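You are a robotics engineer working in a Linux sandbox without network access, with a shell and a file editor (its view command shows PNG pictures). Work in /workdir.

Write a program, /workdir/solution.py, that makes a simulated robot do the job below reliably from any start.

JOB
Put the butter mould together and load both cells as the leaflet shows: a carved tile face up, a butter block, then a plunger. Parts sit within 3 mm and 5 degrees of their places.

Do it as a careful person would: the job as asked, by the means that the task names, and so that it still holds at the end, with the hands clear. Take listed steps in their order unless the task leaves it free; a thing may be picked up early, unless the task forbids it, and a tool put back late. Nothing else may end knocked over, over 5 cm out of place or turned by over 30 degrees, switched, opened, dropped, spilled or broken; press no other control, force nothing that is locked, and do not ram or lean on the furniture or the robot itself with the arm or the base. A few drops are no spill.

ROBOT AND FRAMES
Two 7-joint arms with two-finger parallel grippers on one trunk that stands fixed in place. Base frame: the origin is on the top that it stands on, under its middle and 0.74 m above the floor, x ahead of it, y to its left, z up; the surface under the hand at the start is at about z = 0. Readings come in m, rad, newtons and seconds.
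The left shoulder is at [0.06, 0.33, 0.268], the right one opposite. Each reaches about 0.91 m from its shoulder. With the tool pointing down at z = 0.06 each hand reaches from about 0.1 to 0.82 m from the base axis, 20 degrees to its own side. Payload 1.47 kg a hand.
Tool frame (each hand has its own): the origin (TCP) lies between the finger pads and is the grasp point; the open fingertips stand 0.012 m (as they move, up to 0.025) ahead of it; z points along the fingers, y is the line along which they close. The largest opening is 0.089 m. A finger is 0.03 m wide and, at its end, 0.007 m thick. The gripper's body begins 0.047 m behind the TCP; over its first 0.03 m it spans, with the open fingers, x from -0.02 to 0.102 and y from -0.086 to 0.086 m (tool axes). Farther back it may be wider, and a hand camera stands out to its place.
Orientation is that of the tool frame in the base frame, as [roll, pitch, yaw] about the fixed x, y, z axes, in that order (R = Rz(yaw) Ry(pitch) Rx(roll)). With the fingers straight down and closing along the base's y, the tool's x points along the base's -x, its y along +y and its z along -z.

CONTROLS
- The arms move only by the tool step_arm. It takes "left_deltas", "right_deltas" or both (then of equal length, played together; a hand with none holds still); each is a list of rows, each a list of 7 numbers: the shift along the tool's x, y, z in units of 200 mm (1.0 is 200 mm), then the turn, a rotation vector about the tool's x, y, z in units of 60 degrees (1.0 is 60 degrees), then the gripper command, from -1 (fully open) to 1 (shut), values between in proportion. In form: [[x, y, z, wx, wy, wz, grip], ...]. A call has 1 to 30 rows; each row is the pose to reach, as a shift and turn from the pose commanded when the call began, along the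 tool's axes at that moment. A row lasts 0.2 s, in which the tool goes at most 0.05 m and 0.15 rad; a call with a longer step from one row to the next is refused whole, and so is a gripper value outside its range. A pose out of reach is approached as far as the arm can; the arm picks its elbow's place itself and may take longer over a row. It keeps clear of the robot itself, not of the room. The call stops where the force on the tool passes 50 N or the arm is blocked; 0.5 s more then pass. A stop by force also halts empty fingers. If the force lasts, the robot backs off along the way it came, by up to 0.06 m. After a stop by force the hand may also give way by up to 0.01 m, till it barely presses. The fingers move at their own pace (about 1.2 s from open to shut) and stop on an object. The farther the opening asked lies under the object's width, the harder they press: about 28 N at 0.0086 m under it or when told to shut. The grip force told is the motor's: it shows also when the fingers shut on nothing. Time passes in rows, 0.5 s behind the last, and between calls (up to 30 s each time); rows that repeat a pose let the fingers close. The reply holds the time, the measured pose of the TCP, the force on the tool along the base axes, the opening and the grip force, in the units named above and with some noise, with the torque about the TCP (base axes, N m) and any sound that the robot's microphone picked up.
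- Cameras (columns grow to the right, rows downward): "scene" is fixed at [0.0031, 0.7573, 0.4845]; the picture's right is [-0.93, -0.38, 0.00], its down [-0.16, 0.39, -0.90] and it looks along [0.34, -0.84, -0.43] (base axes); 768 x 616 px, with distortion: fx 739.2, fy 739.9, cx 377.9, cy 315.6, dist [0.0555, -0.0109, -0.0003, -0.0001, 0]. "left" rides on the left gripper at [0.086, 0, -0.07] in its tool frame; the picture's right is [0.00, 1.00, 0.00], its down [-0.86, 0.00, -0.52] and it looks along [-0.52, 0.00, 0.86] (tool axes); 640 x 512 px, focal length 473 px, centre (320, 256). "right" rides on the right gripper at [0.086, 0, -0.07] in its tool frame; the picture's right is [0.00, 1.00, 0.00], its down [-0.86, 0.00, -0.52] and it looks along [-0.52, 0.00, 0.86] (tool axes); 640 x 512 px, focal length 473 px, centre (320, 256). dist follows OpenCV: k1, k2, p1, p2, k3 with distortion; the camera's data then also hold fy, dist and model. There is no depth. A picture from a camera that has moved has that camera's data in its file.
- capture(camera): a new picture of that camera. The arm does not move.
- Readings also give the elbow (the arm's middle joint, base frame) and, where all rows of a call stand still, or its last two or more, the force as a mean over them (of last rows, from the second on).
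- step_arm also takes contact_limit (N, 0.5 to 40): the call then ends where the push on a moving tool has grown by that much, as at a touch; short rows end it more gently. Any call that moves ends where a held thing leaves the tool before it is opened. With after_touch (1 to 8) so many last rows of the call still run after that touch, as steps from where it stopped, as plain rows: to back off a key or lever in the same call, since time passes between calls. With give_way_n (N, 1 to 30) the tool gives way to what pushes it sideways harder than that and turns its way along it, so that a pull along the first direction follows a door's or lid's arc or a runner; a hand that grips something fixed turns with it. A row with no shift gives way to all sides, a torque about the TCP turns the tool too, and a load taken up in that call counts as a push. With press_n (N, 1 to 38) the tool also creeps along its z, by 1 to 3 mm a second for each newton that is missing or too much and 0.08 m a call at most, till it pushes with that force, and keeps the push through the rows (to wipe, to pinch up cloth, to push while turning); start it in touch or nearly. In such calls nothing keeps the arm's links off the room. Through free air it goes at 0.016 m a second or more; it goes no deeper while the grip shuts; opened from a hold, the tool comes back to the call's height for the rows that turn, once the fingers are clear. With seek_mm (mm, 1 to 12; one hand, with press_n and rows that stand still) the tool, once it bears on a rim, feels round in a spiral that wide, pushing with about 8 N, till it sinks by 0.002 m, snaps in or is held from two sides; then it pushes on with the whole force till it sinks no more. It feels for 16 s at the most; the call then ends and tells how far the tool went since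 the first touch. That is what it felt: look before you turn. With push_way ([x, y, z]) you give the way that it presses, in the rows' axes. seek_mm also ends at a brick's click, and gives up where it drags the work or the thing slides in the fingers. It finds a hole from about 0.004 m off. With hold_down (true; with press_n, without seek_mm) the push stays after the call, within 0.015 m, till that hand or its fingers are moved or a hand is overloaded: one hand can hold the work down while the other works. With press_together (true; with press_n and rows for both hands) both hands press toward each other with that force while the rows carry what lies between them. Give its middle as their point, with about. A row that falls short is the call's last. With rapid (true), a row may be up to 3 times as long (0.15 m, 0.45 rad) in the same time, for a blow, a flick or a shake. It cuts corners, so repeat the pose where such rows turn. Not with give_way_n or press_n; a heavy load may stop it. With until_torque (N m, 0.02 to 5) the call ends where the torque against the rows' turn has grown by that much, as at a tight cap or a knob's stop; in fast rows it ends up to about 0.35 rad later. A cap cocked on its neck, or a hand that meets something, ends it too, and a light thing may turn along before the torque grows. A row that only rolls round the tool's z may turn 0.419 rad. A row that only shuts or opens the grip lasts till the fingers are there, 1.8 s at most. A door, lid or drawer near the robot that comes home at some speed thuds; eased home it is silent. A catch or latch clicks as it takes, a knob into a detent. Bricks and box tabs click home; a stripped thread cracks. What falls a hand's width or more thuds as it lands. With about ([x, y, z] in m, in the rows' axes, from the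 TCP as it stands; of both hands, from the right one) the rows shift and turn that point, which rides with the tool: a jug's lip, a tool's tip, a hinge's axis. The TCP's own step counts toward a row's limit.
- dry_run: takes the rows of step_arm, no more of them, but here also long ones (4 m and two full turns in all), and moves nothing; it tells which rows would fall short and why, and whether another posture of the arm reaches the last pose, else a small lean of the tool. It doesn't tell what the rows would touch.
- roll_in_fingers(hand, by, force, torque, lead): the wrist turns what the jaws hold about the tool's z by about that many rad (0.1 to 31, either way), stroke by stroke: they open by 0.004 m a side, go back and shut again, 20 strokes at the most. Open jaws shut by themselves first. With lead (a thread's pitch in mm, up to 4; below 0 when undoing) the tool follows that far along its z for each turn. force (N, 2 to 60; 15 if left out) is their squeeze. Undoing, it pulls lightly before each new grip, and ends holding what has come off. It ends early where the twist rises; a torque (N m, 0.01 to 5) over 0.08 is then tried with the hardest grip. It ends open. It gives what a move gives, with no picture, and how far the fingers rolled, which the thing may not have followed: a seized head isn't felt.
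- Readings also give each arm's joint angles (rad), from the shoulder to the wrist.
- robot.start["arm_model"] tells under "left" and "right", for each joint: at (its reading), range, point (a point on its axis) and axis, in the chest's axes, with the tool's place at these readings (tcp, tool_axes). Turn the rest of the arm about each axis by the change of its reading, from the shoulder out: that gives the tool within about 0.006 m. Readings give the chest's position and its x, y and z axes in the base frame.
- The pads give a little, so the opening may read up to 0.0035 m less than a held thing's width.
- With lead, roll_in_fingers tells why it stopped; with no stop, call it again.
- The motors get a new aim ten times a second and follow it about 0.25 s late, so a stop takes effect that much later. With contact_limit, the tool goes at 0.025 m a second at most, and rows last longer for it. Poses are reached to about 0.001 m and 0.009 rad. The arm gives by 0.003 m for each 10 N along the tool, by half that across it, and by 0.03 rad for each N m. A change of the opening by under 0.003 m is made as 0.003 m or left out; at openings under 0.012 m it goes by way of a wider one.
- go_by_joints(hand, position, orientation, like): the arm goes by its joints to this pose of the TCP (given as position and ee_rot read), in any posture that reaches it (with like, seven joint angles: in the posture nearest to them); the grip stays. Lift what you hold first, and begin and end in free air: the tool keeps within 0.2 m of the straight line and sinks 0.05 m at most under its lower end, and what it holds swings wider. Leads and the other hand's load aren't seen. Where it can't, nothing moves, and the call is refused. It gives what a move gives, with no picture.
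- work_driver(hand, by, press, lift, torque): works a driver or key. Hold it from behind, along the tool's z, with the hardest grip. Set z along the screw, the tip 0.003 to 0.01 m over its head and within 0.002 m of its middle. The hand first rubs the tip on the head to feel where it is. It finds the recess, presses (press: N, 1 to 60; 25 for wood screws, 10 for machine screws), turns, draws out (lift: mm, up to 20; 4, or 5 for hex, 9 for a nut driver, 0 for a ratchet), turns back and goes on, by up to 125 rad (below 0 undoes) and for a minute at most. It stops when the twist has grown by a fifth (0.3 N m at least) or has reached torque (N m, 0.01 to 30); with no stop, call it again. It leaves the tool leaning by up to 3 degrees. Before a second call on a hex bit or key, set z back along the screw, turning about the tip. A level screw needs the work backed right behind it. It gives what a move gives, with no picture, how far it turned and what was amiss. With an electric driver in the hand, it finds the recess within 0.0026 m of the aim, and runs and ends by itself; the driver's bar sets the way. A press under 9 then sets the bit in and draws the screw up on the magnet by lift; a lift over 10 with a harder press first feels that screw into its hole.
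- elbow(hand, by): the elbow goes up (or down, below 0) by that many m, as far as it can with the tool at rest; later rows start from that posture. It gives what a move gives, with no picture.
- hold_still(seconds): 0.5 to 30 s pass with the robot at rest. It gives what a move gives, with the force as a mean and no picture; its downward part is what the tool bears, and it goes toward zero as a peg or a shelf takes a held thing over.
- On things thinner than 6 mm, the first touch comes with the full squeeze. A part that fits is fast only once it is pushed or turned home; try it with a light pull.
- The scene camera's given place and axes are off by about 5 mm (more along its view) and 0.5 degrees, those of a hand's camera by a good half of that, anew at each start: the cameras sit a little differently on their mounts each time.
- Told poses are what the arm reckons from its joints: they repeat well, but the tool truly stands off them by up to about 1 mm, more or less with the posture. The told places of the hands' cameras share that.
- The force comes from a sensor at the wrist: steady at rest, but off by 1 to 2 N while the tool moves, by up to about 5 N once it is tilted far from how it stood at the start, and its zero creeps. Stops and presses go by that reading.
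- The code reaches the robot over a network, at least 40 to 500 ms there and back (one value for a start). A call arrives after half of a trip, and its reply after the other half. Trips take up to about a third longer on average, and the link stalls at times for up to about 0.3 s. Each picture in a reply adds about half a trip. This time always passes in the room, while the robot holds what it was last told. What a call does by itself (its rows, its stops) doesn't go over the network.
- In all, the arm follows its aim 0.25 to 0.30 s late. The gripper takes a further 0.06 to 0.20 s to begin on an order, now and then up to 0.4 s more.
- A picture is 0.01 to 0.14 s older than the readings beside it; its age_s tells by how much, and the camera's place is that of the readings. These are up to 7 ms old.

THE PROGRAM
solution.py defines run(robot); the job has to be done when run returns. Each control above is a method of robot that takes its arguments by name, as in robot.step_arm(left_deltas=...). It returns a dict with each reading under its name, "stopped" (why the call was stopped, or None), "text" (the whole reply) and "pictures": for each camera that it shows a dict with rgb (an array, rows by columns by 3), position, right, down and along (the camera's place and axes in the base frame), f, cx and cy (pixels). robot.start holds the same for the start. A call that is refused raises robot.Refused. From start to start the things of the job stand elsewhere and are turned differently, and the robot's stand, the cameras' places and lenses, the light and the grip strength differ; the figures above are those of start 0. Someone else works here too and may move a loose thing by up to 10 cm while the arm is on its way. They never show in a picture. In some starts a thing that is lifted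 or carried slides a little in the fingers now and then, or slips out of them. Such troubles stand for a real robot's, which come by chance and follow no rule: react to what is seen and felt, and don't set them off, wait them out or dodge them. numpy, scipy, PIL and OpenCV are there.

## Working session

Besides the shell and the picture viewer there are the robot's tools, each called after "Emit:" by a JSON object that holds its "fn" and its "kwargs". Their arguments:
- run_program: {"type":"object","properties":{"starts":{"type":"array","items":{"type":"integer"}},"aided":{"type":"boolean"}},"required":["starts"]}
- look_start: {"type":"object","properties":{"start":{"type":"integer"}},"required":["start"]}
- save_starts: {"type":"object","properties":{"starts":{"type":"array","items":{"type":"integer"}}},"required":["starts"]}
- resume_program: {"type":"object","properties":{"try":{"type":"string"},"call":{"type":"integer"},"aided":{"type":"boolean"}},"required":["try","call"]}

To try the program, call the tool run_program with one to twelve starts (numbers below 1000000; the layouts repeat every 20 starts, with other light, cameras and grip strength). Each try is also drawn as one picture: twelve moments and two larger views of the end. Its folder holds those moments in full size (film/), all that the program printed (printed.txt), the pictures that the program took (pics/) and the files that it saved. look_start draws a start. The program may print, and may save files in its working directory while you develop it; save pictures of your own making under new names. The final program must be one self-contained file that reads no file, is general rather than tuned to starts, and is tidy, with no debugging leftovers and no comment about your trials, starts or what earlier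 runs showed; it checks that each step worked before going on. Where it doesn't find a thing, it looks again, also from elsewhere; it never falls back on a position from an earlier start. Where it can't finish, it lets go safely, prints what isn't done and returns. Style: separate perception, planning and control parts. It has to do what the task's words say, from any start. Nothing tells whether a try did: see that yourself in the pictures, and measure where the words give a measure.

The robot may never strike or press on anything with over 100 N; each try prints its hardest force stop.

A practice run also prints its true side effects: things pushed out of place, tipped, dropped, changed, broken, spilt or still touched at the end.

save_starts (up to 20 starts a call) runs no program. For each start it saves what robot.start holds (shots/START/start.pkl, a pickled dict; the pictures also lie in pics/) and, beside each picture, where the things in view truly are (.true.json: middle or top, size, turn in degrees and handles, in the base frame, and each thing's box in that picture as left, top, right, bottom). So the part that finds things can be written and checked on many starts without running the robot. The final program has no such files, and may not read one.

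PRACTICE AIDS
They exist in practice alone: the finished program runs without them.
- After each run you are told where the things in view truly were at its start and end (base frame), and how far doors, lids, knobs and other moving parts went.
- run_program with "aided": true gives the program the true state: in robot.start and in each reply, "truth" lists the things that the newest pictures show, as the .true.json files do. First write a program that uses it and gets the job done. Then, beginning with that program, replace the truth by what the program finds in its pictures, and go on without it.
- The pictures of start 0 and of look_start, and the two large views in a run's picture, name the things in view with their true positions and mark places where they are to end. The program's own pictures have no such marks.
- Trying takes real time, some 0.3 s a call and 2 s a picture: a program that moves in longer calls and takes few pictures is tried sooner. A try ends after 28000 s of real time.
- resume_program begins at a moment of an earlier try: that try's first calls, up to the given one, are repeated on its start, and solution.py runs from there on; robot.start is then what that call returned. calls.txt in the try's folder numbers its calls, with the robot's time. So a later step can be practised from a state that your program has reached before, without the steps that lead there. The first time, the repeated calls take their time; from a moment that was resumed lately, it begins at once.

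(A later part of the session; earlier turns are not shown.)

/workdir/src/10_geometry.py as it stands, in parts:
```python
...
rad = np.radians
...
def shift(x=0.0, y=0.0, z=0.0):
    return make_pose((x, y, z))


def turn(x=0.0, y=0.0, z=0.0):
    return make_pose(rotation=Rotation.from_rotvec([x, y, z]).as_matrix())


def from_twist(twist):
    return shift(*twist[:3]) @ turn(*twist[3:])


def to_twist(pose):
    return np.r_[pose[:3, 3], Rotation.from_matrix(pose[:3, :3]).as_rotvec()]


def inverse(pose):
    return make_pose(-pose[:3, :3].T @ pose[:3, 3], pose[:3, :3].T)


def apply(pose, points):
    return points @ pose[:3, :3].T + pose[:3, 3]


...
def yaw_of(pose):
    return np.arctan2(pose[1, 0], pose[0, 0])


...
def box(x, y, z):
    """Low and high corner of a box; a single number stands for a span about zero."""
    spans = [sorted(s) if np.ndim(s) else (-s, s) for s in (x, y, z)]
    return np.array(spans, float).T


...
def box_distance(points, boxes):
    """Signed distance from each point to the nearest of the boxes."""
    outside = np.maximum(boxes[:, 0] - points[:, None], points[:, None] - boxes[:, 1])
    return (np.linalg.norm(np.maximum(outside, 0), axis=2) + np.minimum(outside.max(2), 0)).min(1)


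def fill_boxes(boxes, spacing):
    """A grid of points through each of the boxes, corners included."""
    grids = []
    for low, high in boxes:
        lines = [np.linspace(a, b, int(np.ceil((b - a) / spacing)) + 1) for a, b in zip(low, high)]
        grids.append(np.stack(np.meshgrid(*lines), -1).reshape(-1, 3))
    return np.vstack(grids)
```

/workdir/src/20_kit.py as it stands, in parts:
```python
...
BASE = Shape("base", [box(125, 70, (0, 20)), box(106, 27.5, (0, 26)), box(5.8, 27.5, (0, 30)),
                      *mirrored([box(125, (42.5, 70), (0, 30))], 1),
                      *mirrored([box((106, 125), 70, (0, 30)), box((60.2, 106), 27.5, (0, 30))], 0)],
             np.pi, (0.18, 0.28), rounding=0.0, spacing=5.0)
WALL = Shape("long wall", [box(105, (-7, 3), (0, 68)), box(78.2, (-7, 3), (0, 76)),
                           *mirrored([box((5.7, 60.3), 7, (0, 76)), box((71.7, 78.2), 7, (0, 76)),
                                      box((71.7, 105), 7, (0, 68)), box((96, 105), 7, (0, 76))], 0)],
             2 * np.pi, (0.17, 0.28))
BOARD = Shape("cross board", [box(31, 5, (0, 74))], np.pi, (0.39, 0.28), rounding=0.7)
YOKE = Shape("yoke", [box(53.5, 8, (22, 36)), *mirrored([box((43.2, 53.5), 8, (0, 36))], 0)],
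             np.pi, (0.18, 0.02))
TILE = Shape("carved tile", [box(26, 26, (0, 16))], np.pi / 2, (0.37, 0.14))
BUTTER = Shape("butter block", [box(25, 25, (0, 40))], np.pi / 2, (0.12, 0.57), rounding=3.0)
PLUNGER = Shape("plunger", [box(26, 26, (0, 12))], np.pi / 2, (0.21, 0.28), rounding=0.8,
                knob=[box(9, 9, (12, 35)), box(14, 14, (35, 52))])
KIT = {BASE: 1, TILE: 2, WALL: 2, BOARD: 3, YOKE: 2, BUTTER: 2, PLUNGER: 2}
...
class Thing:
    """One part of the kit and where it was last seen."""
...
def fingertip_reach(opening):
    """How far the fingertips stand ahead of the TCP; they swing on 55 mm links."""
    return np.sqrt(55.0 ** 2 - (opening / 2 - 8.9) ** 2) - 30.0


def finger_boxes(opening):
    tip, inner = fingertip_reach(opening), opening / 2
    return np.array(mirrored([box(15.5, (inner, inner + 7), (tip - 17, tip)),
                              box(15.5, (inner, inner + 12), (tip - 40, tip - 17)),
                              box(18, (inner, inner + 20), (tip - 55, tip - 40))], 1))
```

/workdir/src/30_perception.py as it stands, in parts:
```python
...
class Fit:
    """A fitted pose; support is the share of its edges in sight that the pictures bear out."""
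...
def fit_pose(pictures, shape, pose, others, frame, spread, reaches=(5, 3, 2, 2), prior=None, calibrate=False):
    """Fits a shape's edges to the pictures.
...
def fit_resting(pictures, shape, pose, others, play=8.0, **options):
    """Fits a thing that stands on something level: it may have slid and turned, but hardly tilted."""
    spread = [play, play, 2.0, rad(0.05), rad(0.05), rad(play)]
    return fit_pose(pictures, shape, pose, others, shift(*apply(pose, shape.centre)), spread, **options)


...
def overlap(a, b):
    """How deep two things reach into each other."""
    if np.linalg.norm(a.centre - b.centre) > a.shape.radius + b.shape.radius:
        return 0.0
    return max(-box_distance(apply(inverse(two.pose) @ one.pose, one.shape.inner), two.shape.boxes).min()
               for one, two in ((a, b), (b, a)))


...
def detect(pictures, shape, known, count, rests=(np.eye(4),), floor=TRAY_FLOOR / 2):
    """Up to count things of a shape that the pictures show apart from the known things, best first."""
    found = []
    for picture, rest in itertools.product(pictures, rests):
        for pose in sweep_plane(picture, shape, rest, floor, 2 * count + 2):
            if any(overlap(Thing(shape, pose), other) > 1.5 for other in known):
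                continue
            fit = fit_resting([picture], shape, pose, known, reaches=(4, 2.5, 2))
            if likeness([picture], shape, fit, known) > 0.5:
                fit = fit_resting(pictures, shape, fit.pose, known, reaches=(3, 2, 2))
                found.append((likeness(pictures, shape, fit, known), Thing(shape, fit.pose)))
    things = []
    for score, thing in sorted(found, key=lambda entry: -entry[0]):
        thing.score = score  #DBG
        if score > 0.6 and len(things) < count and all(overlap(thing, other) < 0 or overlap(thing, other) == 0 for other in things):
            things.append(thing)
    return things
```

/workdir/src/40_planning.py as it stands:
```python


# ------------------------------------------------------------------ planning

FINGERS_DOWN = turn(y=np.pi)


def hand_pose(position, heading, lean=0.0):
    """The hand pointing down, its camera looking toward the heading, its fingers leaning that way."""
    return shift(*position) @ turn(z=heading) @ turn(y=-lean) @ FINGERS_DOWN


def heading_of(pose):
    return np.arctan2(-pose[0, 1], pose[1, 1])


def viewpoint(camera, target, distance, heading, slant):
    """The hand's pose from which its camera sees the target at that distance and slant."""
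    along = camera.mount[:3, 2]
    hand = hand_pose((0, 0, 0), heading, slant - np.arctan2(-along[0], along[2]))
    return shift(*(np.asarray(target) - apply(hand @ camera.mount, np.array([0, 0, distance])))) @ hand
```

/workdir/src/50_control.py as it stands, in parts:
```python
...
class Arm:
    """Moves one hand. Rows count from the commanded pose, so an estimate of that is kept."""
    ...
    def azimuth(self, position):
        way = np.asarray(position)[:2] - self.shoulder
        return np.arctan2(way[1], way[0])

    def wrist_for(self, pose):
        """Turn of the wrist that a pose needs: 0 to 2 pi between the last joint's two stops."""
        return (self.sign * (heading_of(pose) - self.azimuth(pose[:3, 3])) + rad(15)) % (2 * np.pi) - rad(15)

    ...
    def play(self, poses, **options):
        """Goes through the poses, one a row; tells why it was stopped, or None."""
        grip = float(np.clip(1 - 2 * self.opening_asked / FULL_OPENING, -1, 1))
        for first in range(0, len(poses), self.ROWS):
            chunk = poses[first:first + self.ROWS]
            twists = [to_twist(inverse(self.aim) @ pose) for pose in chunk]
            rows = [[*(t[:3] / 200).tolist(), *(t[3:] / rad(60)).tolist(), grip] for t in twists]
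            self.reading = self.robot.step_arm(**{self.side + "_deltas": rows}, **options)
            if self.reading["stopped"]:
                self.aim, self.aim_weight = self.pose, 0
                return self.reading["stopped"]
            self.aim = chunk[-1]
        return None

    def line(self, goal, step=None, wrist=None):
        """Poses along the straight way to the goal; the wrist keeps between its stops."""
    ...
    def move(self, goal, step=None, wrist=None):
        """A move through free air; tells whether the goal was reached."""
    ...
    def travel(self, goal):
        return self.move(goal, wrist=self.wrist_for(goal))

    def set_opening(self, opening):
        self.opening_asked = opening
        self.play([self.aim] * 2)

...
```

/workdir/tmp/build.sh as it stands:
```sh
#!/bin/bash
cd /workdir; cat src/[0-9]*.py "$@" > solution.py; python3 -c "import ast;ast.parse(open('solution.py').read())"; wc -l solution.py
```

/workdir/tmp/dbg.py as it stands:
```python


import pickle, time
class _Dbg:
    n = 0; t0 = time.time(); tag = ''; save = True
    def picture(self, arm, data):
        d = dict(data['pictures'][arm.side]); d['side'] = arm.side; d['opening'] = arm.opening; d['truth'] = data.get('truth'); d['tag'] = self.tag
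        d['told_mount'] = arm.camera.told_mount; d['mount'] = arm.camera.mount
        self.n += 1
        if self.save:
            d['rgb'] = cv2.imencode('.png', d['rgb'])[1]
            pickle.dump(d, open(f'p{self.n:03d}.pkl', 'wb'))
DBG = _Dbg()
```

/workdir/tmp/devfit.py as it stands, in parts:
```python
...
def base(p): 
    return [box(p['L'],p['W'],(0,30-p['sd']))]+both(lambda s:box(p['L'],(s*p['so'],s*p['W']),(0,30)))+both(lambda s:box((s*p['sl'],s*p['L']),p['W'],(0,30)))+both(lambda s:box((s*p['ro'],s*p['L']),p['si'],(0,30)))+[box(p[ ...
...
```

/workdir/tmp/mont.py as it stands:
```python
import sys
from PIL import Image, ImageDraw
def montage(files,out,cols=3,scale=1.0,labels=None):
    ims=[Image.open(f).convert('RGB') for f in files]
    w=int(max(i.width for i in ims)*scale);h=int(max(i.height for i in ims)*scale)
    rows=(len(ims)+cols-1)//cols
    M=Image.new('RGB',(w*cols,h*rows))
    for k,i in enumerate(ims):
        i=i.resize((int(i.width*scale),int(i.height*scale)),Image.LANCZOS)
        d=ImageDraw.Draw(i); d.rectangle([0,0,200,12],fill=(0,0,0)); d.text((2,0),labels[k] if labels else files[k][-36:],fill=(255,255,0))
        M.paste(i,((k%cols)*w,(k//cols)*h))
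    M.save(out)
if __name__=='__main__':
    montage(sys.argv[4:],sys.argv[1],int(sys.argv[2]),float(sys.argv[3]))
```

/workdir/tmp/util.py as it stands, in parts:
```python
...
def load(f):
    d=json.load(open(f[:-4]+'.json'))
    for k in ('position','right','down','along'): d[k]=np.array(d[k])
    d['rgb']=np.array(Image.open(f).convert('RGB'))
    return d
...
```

```bash
cd /workdir; python3 - <<'E'
s=open('src/30_perception.py').read()
s=s.replace("all(overlap(thing, other) < 0 or overlap(thing, other) == 0 for other in things)","all(overlap(thing, other) <= 0 for other in things)")
s+='''

def calibrate(pictures, base):
    """Finds a camera's true mount from pictures of the base; gives the base's pose, or None."""
    camera = pictures[0].camera
    camera.mount = camera.told_mount
    rows, places = [], []
    for picture in pictures:
        for thing in detect([picture], base.shape, [], 1, floor=0.0):
            rows.append(np.c_[np.eye(3)[:, :2], -picture.pose[:3, :3]])
            places.append(thing.pose[:3, 3])
            yaw = yaw_of(thing.pose)
    if len(rows) < 3:
        return None
    solution = np.linalg.lstsq(np.vstack(rows), np.concatenate(places), rcond=None)[0]
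    camera.mount = camera.mount @ shift(*solution[2:])
    pose = shift(*solution[:2]) @ turn(z=yaw)
    spread = [5, 5, 0.3, rad(0.03), rad(0.03), rad(3)]
    fit = fit_pose(pictures, base.shape, pose, [], pose, spread, (6, 4, 3, 2, 2, 2), calibrate=True)
    print('calibrated', (to_twist(inverse(camera.told_mount) @ camera.mount) * [1, 1, 1, 57.3, 57.3, 57.3]).round(2), round(fit.support, 2), fit.pose[:3, 3].round(1))  #DBG
    if fit.support < 0.8:
        camera.mount = camera.told_mount
        return None
    return fit.pose


def fit_held(picture, shape, in_hand, others):
    """Where a held part is in the tool's frame: the pads fix it in all but their own plane."""
    pads = picture.tool @ shift(z=fingertip_reach(picture.opening) - 8)
    pose = picture.tool @ in_hand
    roll, yaw = (rad(1), rad(3)) if shape is PLUNGER else (rad(0.15), rad(0.5))
    firm = fit_pose([picture], shape, pose, others, pads, [0.7, 0.7, 0.5, roll, rad(0.2), yaw], (9, 6, 4, 3, 3))
    loose = fit_pose([picture], shape, firm.pose, others, pads, [8, 0.7, 8, roll, rad(8), yaw], (9, 6, 4, 3, 3), prior=pose)
    for name, f in (('firm', firm), ('loose', loose)):  #DBG
        print('   held', name, (to_twist(inverse(pads) @ f.pose @ inverse(pose) @ pads) * [1, 1, 1, 57.3, 57.3, 57.3]).round(2), round(f.support, 2), f.count)  #DBG
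    return Fit(inverse(picture.tool) @ firm.pose, firm.support, firm.count)
'''
open('src/30_perception.py','w').write(s)
s=open('src/50_control.py').read()
s=s.replace('''                self.aim, self.aim_weight = self.pose, 0
                return self.reading["stopped"]''','''                print('   stopped:', self.reading["stopped"], self.pose[:3, 3].round(1), self.force, round(self.opening, 1))  #DBG
                self.aim, self.aim_weight = self.pose, 0
                return self.reading["stopped"]''')
s=s.replace('''    def set_opening(self, opening):''','''    def rise_to(self, height, step=None):
        return self.aim[2, 3] >= height or self.move(shift(z=height - self.aim[2, 3]) @ self.aim, step)

    def feel(self, goal, step, limit):
        """Goes straight toward the goal in short rows; tells whether it met something."""
        return self.play(self.line(goal, step), contact_limit=limit) is not None

    def settle(self, goal, misfit):
        """Comes at the goal anew until the misfit is under 1, as each approach ends a little differently."""
        self.move(goal)
        for attempt in range(14):
            if misfit(self.pose) < 1 + 0.06 * attempt:
                break
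            way = 2.4 * attempt
            aside = shift(2 * np.cos(way), 2 * np.sin(way), 2) @ goal @ turn(z=rad(1.1) * np.cos(1.7 * way))
            self.play([aside])
            self.move(goal)
        print('   settled', attempt, round(misfit(self.pose), 2))  #DBG

    def set_opening(self, opening):''')
open('src/50_control.py','w').write(s)
E
cat >> src/40_planning.py <<'E'


class Handling:
    """How a kind of part is gripped and fitted.

    depth: how far below its top the fingertips reach; width: its thickness there;
    gap: air between part and open finger when picking and when letting go;
    entry: height above its place at which it first meets the mould; play: room along x and y there.
    """

    def __init__(self, side, depth, width, gaps, entry, play, squeeze=10.0):
        self.side, self.depth, self.width, self.gaps = side, depth, width, gaps
        self.entry, self.play, self.squeeze = entry, np.array(play), squeeze


HANDLING = {
    TILE: Handling("right", depth=9, width=52, gaps=(7, 5), entry=4, play=(1.2, 1.5)),
    WALL: Handling("left", depth=27, width=14, gaps=(8, 6), entry=10, play=(1.0, 0.5)),
    BOARD: Handling("left", depth=22, width=10, gaps=(9, 6), entry=66, play=(1.0, 0.7)),
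    YOKE: Handling("left", depth=10, width=16, gaps=(8, 0.7), entry=30, play=(1.2, 0.8)),
    BUTTER: Handling("right", depth=9, width=50, gaps=(7, 4), entry=62, play=(2.0, 2.0), squeeze=2.0),
    PLUNGER: Handling("right", depth=15, width=28, gaps=(8, 6), entry=22, play=(1.5, 1.5)),
}


def leaflet_steps():
    """The leaflet's steps in order: each kind of part with its places in the frame of the mould's base."""
    across = turn(z=np.pi / 2)
    return [(TILE, [shift(x, 0, 26) for x in (-33, 33)]),
            (WALL, [shift(0, -35, 20), shift(0, 35, 20) @ turn(z=np.pi)]),
            (BOARD, [shift(x, 0, 30) @ across for x in (0, -66, 66)]),
            (YOKE, [shift(x, 0, 66) @ across for x in (-87.1, 87.1)]),
            (BUTTER, [shift(x, 0, 42) for x in (-33, 33)]),
            (PLUNGER, [shift(x, 0, 82) for x in (-33, 33)])]


def hand_points(opening):
    body = [box((-20, 102), 86, (-77, -47)), box((-40, 125), 60, (-130, -77))]
    return np.vstack([fill_boxes(finger_boxes(opening), 6.0), fill_boxes(body, 14.0)])


def clearance(hand, opening, things):
    points = apply(hand, hand_points(opening))
    return min([points[:, 2].min()] + [box_distance(apply(inverse(t.pose), points), t.shape.boxes).min() for t in things])


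def top_of(thing):
    return apply(thing.pose, thing.shape.body)[:, 2].max()


def height_to_pass(start, goal, reach, things):
    """The highest top within reach of the straight way between two positions."""
    way = np.linspace(start[:2], goal[:2], 25)
    tops = [12.0]
    for thing in things:
        body = apply(thing.pose, thing.shape.body)
        if np.linalg.norm(body[::3, None, :2] - way, axis=2).min() < reach:
            tops.append(body[:, 2].max())
    return max(tops)


def wrist_strain(arm, pose):
    wrist = arm.wrist_for(pose)
    return 4 * max(0, rad(35) - wrist) + 0.3 * abs(wrist - rad(100)) + 3 * max(0, wrist - rad(290))


def grasp_in_part(shape, quarter_turns):
    handling = HANDLING[shape]
    height = shape.high[2] - handling.depth + fingertip_reach(handling.width)
    return hand_pose((0, 0, height), quarter_turns * np.pi / 2)


def seatings(shape, place, in_hand):
    """The poses that equal a place by the part's symmetry and leave the fingers closing along its y."""
    poses = [place @ turn(z=angle) for angle in np.arange(0, 2 * np.pi - 0.1, shape.symmetry)]
    return [pose for pose in poses if abs((inverse(place) @ pose @ inverse(in_hand))[1, 1]) > 0.7]


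def choose_grasp(arm, thing, place, others):
    """The grasp, in the part's frame, with room for the fingers and the easiest wrist at both ends."""
    shape, handling = thing.shape, HANDLING[thing.shape]
    options = []
    for quarter_turns in range(0, 4, 1 if shape.symmetry < np.pi else 2):
        grasp = grasp_in_part(shape, quarter_turns)
        room = clearance(thing.pose @ grasp, handling.width + 2 * handling.gaps[0], others)
        at_place = min(wrist_strain(arm, pose @ grasp) for pose in seatings(shape, place, inverse(grasp)))
        options.append((wrist_strain(arm, thing.pose @ grasp) + at_place + 2 * max(0, 4 - room), grasp))
    return min(options, key=lambda option: option[0])[1]
E
cat > src/60_job.py <<'E'


# ------------------------------------------------------------------- the job

class Trouble(Exception):
    """A step did not work."""


def tw(pose):  #DBG
    return (to_twist(pose) * [1, 1, 1, 57.3, 57.3, 57.3]).round(2)  #DBG


class Job:
    def __init__(self, robot):
        self.arms = {side: Arm(robot, side) for side in ("left", "right")}
        self.base = None
        self.loose = []
        self.seated = []

    def things(self, *without):
        return [t for t in [self.base, *self.loose, *self.seated] if t is not None and t not in without]

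    def park(self, arm):
        arm.rise_to(230)
        arm.travel(hand_pose((300, 420 * arm.sign, 290), rad(70) * arm.sign))

    def overview(self, arm, spots):
        pictures = []
        for x, y in spots:
            arm.travel(viewpoint(arm.camera, (x, y, 0), 430, arm.sign * rad(90), 0))
            pictures.append(arm.picture())
        return pictures

    def calibrate(self, arm, earlier):
        pictures = []
        spot = self.base.pose[:3, 3] + [0, 0, 240]
        for wrist in rad([50, 140, 230]):
            arm.travel(hand_pose(spot, arm.azimuth(spot) + arm.sign * wrist))
            pictures.append(arm.picture())
        arm.travel(viewpoint(arm.camera, self.base.centre, 320, arm.azimuth(spot) + arm.sign * rad(110), 0))
        pictures.append(arm.picture())
        pose = calibrate(pictures, self.base)
        if pose is None:
            raise Trouble("calibration")
        self.base.pose = pose

    def survey(self):
        left, right = self.arms["left"], self.arms["right"]
        right_pictures = self.overview(right, [(330, -500)])
        left_pictures = self.overview(left, [(330, 30), (330, 210), (330, 400)])
        right_pictures += self.overview(right, [(330, -320), (330, -130)])
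        self.base = [t for p in (right_pictures[-1], left_pictures[0]) for t in detect([p], BASE, [], 1, floor=0.0)][0]
        self.calibrate(right, right_pictures)
        self.park(right)
        self.calibrate(left, left_pictures)
        self.park(left)
        for shape, count in KIT.items():
            if shape is not BASE:
                pictures = left_pictures if HANDLING[shape].side == "left" else right_pictures
                self.loose += detect(pictures, shape, self.things(), count)
        print('survey', [(t.shape.name[-4:], t.pose[:3, 3].round(1).tolist(), round(float(t.score), 2)) for t in self.loose])  #DBG

    def move_base(self, pose):
        change = pose @ inverse(self.base.pose)
        for thing in [self.base, *self.seated]:
            thing.pose = change @ thing.pose

    def fly(self, arm, goal, hang, reach, without=()):
        """Up, over and down to the goal, with what hangs below the TCP clear of everything."""
        height = height_to_pass(arm.aim[:3, 3], goal[:3, 3], reach, self.things(*without)) + hang + 22
        above = shift(z=max(0, height - goal[2, 3])) @ goal
        return arm.rise_to(height, 20) and arm.travel(above) and (above[2, 3] - goal[2, 3] < 0.1 or arm.move(goal, 20))

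    def pick(self, arm, thing, place):
        shape, handling = thing.shape, HANDLING[thing.shape]
        others = self.things(thing)
        grasp = choose_grasp(arm, thing, place, others)
        arm.opening_asked = handling.width + 2 * handling.gaps[0]
        self.fly(arm, shift(z=handling.depth + 25) @ thing.pose @ grasp, 25, 60)
        DBG.tag = 'hover'  #DBG
        fit = fit_resting([arm.picture()], shape, thing.pose, others, reaches=(10, 6, 4, 3, 3))
        print('   hover', tw(inverse(thing.pose) @ fit.pose), round(fit.support, 2), fit.count)  #DBG
        if fit.support < 0.6:
            raise Trouble("not there")
        thing.pose = fit.pose
        arm.move(shift(z=handling.depth + 5) @ thing.pose @ grasp, 15)
        if arm.feel(thing.pose @ grasp, 3, 5):
            raise Trouble("touched")
        DBG.tag = 'down'  #DBG
        fit = fit_resting([arm.picture()], shape, thing.pose, others, play=2, reaches=(9, 6, 4, 3, 3))
        print('   down', tw(inverse(thing.pose) @ fit.pose), round(fit.support, 2), fit.count)  #DBG
        if fit.support < 0.6:
            raise Trouble("not there")
        thing.pose = fit.pose
        arm.set_opening(max(0, handling.width - handling.squeeze))
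        print('   shut', round(arm.opening, 1), arm.reading[arm.side + '_gripper_force'], arm.force, tw(inverse(thing.pose @ grasp) @ arm.pose))  #DBG
        off = to_twist(inverse(grasp) @ inverse(thing.pose) @ arm.pose) * [1, 0, 1, 0, 1, shape is PLUNGER]
        self.loose.remove(thing)
        return inverse(grasp @ from_twist(off))

    def target(self, picture, held, place):
        """Where the held part has to go, by the mould as this picture shows it."""
        fit = fit_resting([picture], BASE, self.base.pose, self.seated + [held], play=3, reaches=(8, 5, 3, 2, 2))
        print('   base', tw(inverse(self.base.pose) @ fit.pose), round(fit.support, 2), fit.count)  #DBG
        if fit.support < 0.6:
            raise Trouble("base not there")
        self.move_base(fit.pose)
        if held.shape not in (BOARD, YOKE):
            return self.base.pose @ place
        ends = []
        for wall in [t for t in self.seated if t.shape is WALL]:
            spread = [0.7, 0.5, 0.3, rad(0.7), rad(0.1), rad(0.3)]
            fit = fit_pose([picture], WALL, wall.pose, self.things(wall) + [held], wall.pose, spread, (5, 3, 2, 2))
            wall.pose = fit.pose
            relative = inverse(self.base.pose) @ wall.pose
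            print('   wall', tw(relative), round(fit.support, 2), fit.count)  #DBG
            ends.append(apply(relative, np.array([place[0, 3] * np.sign(relative[0, 0]), 0, 76])))
        low, high = sorted(ends, key=lambda end: end[1])
        middle, way = (low + high) / 2, high - low
        return self.base.pose @ shift(middle[0], middle[1], place[2, 3]) @ turn(z=np.arctan2(way[1], way[0]))

    def put(self, arm, shape, in_hand, place):
        handling = HANDLING[shape]
        seat = min(seatings(shape, place, in_hand), key=lambda p: wrist_strain(arm, self.base.pose @ p @ inverse(in_hand)))
        spin = inverse(place) @ seat
        hang = apply(in_hand, shape.body)[:, 2].max()
        self.fly(arm, shift(z=handling.entry + 12) @ self.base.pose @ seat @ inverse(in_hand), hang, shape.radius + 15)
        corners = shape.body[shape.body[:, 2] < 0.1]
        for attempt in range(4):
            DBG.tag = 'over'  #DBG
            picture = arm.picture()
            fit = fit_held(picture, shape, in_hand, self.things())
            in_hand = fit.pose
            held = Thing(shape, picture.tool @ in_hand)
            target = self.target(picture, held, place) @ spin
            goal = target @ inverse(in_hand)

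            def misfit(tool):
                misses = apply(inverse(target) @ tool @ in_hand, corners) - corners
                return (np.abs(misses[:, :2]) / (0.55 * handling.play)).max()

            arm.settle(shift(z=handling.entry + 3) @ goal, misfit)
            lined_up = shift(z=goal[2, 3] - arm.pose[2, 3]) @ arm.pose
            touched = arm.feel(shift(z=handling.entry - 3) @ lined_up, 1.0, 3)
            if not touched and shape is BUTTER:
                arm.feel(shift(z=97 + fingertip_reach(50) - lined_up[2, 3]) @ lined_up, 3, 3)
                break
            if not touched:
                if handling.entry > 10:
                    touched = arm.feel(shift(z=4) @ lined_up, 4, 6)
                touched = touched or arm.feel(shift(z=-3) @ lined_up, 1.0, 4)
            error = inverse(target) @ arm.pose @ in_hand
            print('   down to', tw(error), touched, arm.force)  #DBG
            if error[2, 3] < 1.5:
                break
            arm.move(shift(z=handling.entry + 8) @ goal, 10)
        else:
            raise Trouble("does not go in")
        arm.set_opening(handling.width + 2 * handling.gaps[1])
        print('   open', round(arm.opening, 1), arm.force)  #DBG
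        arm.move(shift(z=15) @ arm.aim, 4)
        arm.move(shift(z=40) @ arm.aim, 15)
        thing = Thing(shape, target)
        DBG.tag = 'check'  #DBG
        picture = arm.picture()
        fit = fit_resting([picture], BASE, self.base.pose, self.seated + [thing], play=3, reaches=(8, 5, 3, 2, 2))
        self.move_base(fit.pose)
        fit = fit_pose([picture], shape, target, self.things(), target, [2, 2, 2, rad(2), rad(2), rad(3)], (8, 5, 3, 2, 2))
        print('   check', tw(inverse(self.base.pose @ seat) @ fit.pose), round(fit.support, 2), fit.count)  #DBG
        self.seated.append(thing)

    def run(self):
        self.survey()
        working = None
        for shape, places in leaflet_steps():
            arm = self.arms[HANDLING[shape].side]
            if working not in (None, arm):
                self.park(working)
            working = arm
            for place in places:
                print(shape.name, 'at', arm.reading['clock'], 'picture', DBG.n)  #DBG
                thing = min((t for t in self.loose if t.shape is shape), key=lambda t: np.linalg.norm(t.centre - self.base.centre))
                in_hand = self.pick(arm, thing, self.base.pose @ place)
                self.put(arm, shape, in_hand, place)
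        self.overview(working, [self.base.pose[:2, 3]])
        self.park(working)


def run(robot):
    try:
        Job(robot).run()
    except Trouble as trouble:
        print("not done:", trouble)
E
tmp/build.sh tmp/dbg.py
```

```text
917 solution.py
```

Emit:
{"fn": "run_program", "kwargs": {"starts": [0], "aided": true}}

```text
start 0: the program ran to its end; ended at 211 s after 123 calls; force stops 0; side effects: none; picture: runs/009_start0/film.png
truly, at the start (base frame, m): mould base middle [0.394, -0.105, 0.015], turned 12.0 degrees; long mould wall middle [0.403, 0.256, 0.042], turned -68.0 degrees; long mould wall middle [0.357, 0.237, 0.042], turned 112.0 degrees; cross board middle [0.272, 0.192, 0.041], turned -68.0 degrees; cross board middle [0.291, 0.146, 0.041], turned -68.0 degrees; cross board middle [0.31, 0.1, 0.041], turned -68.0 degrees; mould yoke middle [0.237, 0.302, 0.022], turned -68.0 degrees; mould yoke middle [0.257, 0.251, 0.022], turned -68.0 degrees; carved tile middle [0.418, -0.284, 0.012], turned -88.0 degrees; butter block middle [0.415, -0.379, 0.024], turned -95.0 degrees; butter plunger middle [0.412, -0.474, 0.03], turned -92.0 degrees; carved tile middle [0.308, -0.28, 0.012], turned -97.0 degrees; butter block middle [0.267, -0.382, 0.024], turned 76.0 degrees; butter plunger middle [0.302, -0.47, 0.03], turned -87.0 degrees; mould leaflet middle [0.658, -0.083, 0.133], turned -88.0 degrees; print tray middle [0.359, -0.377, 0.006], turned -92.0 degrees
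truly, at the end (base frame, m): mould base middle [0.394, -0.105, 0.015], turned 12.0 degrees; long mould wall middle [0.403, 0.256, 0.042], turned -68.0 degrees; long mould wall middle [0.4, -0.14, 0.058], turned 11.0 degrees; cross board middle [0.272, 0.192, 0.041], turned -68.0 degrees; cross board middle [0.291, 0.146, 0.041], turned -68.0 degrees; cross board middle [0.31, 0.1, 0.041], turned -68.0 degrees; mould yoke middle [0.237, 0.302, 0.022], turned -68.0 degrees; mould yoke middle [0.257, 0.251, 0.022], turned -68.0 degrees; carved tile middle [0.361, -0.111, 0.034], turned -169.0 degrees; butter block middle [0.415, -0.379, 0.024], turned -95.0 degrees; butter plunger middle [0.412, -0.474, 0.03], turned -92.0 degrees; carved tile middle [0.426, -0.099, 0.034], turned -169.0 degrees; butter block middle [0.267, -0.382, 0.024], turned 76.0 degrees; butter plunger middle [0.302, -0.47, 0.03], turned -87.0 degrees; wall tray middle [0.324, 0.224, 0.006], turned -68.0 degrees; print tray middle [0.359, -0.377, 0.006], turned -92.0 degrees
e force on the tool changed by as much as was asked; the commanded pose now lies on the row's line, as far along as the tool got [ 361.6 -112.3   54.6] [ 0.1 -0.2  0.3] 52.4
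   down to [-0.48  0.29  0.57 -0.05 -0.19 -0.12] True [ 0.1 -0.2  0.3]
   open 62.4 [ 0.4 -0.1 -0.3]
   check [-0.27 -0.1   0.31 -0.16  0.4  -0.36] 0.92 60
carved tile at 103.5 picture 18
   hover [ 0.12 -0.08  0.58 -0.    0.    0.24] 0.98 58
   down [-0.18  0.12 -0.21 -0.    0.   -0.15] 0.93 58
   shut 52.4 25.3 [ 0.2 -0.2  0.5] [ 0.23  0.3   0.05 -0.03  0.   -0.43]
   held firm [ 0.71  0.13 -0.39  0.01  0.   -0.41] 0.74 54
   held loose [ 0.86  0.1  -0.59  0.01 -0.08 -0.37] 0.71 54
   base [-0.19  0.01 -0.05 -0.   -0.01  0.07] 0.98 115
   settled 0 0.37
   stopped: stopped in row 3 (right hand): the force on the tool changed by as much as was asked; the commanded pose now lies on the row's line, as far along as the tool got [425.9 -99.8  54.2] [0.3 0.  0.5] 52.4
   down to [ 0.19 -0.17  0.47 -0.18  0.02 -0.06] True [0.3 0.  0.5]
   open 62.4 [0.2 0.  0. ]
   check [-0.36 -0.36  0.57  0.13  0.29 -0.64] 0.92 60
long wall at 71.2 picture 22
   hover [-0.05  0.65  0.16 -0.   -0.   -0.01] 0.8 124
   down [-0.05 -0.12 -0.5  -0.   -0.   -0.16] 0.86 77
   shut 13.9 27.7 [0.6 0.  0.4] [ 0.39 -0.59 -1.26 -0.11  0.2  -0.29]
   held firm [-0.23  0.18 -0.22  0.01  0.01 -0.19] 0.63 57
   held loose [-1.1   0.13 -0.9   0.02 -2.12  0.06] 0.9 60
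   base [-0.18  0.91  0.93 -0.01  0.    0.18] 0.99 124
   settled 7 1.03
   stopped: stopped in row 6 (left hand): the force on the tool changed by as much as was asked; the commanded pose now lies on the row's line, as far along as the tool got [ 400.2 -139.8  102. ] [ 0.1  0.2 -0.9] 13.9
   down to [0.15 0.34 7.36 0.1  0.08 0.03] True [ 0.1  0.2 -0.9]
   held firm [-0.03 -0.12 -0.07  0.06 -0.04 -0.03] 0.79 57
   held loose [-0.42 -0.15 -0.71  0.02 -1.17  0.1 ] 0.73 59
   base [-0.16 -0.06  0.05 -0.   -0.01 -0.03] 0.99 120
   settled 4 0.52
   stopped: stopped in row 11 (left hand): the force on the tool changed by as much as was asked; the commanded pose now lies on the row's line, as far along as the tool got [ 400.  -139.7   94. ] [0.7 0.4 0. ] 13.9
   down to [ 0.36  0.36 -0.63  0.04 -0.07  0.04] True [0.7 0.4 0. ]
   open 25.7 [0.5 0.1 0.4]
   check [-0.44  0.11 -0.28 -0.03  0.02 -0.21] 0.98 122
long wall at 199.5 picture 27
   hover [ 0.28 -0.81  0.05  0.   -0.    0.1 ] 0.81 124
   down [-0.14  0.05 -0.43 -0.    0.   -0.04] 0.49 76
not done: not there
```

```bash
cd /workdir; head -14 runs/009_start0/printed.txt | cut -c1-330; cat > tmp/show.py <<'E'
import sys,glob,pickle,cv2; sys.path.insert(0,'/workdir/tmp')
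from PIL import Image
from mont import montage
r=glob.glob('/workdir/runs/'+sys.argv[1]+'*')[0]; out=[];lab=[]
for n in sys.argv[4:]:
    d=pickle.load(open(f'{r}/p{int(n):03d}.pkl','rb')); k=len(out)
    Image.fromarray(cv2.imdecode(d['rgb'],1)).save(f'/workdir/tmp/e{k}.png'); out.append(f'/workdir/tmp/e{k}.png'); lab.append(n+' '+d['tag'])
montage(out,'/workdir/tmp/m1.png',int(sys.argv[2]),float(sys.argv[3]),lab)
E
python3 tmp/show.py 009 3 0.9 20 21 23 24 25 29
```

```text
calibrated [ 0.93 -1.18 -1.36 -0.04 -0.   -0.26] 0.99 [ 394.3 -106.3   -1.1]
calibrated [ 0.1   0.67  4.56 -0.09 -0.13 -0.22] 0.98 [ 393.6 -105.6   -0.4]
survey [('tile', [417.3, -285.4, 2.5], 0.96), ('tile', [307.4, -281.3, 2.5], 0.92), ('wall', [402.6, 256.0, 3.4], 0.91), ('wall', [356.4, 237.1, 3.3], 0.86), ('oard', [309.7, 99.3, 3.2], 0.95), ('oard', [272.0, 191.9, 3.4], 0.91), ('oard', [290.9, 145.6, 3.0], 0.88), ('yoke', [257.0, 250.8, 3.0], 0.94), ('yoke', [236.4, 301.6, 3
carved tile at 45.1 picture 14
   hover [ 0.15  0.46  0.64 -0.    0.    0.39] 0.97 58
   down [-0.   -0.47 -0.13  0.    0.   -0.12] 0.83 58
   shut 52.4 26.1 [0.7 0.  0.5] [ 0.78 -0.01 -0.18 -0.03  0.   -0.02]
   held firm [ 0.99 -0.02 -0.37  0.    0.01 -0.06] 0.72 54
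   held loose [ 1.33 -0.05 -0.38 -0.   -0.63  0.13] 0.78 54
   base [ 0.18 -0.75 -0.68 -0.01  0.   -0.23] 0.94 152
   settled 1 0.64
   stopped: stopped in row 5 (right hand): the force on the tool changed by as much as was asked; the commanded pose now lies on the row's line, as far along as the tool got [ 361.6 -112.3   54.6] [ 0.1 -0.2  0.3] 52.4
   down to [-0.48  0.29  0.57 -0.05 -0.19 -0.12] True [ 0.1 -0.2  0.3]
   open 62.4 [ 0.4 -0.1 -0.3]
```

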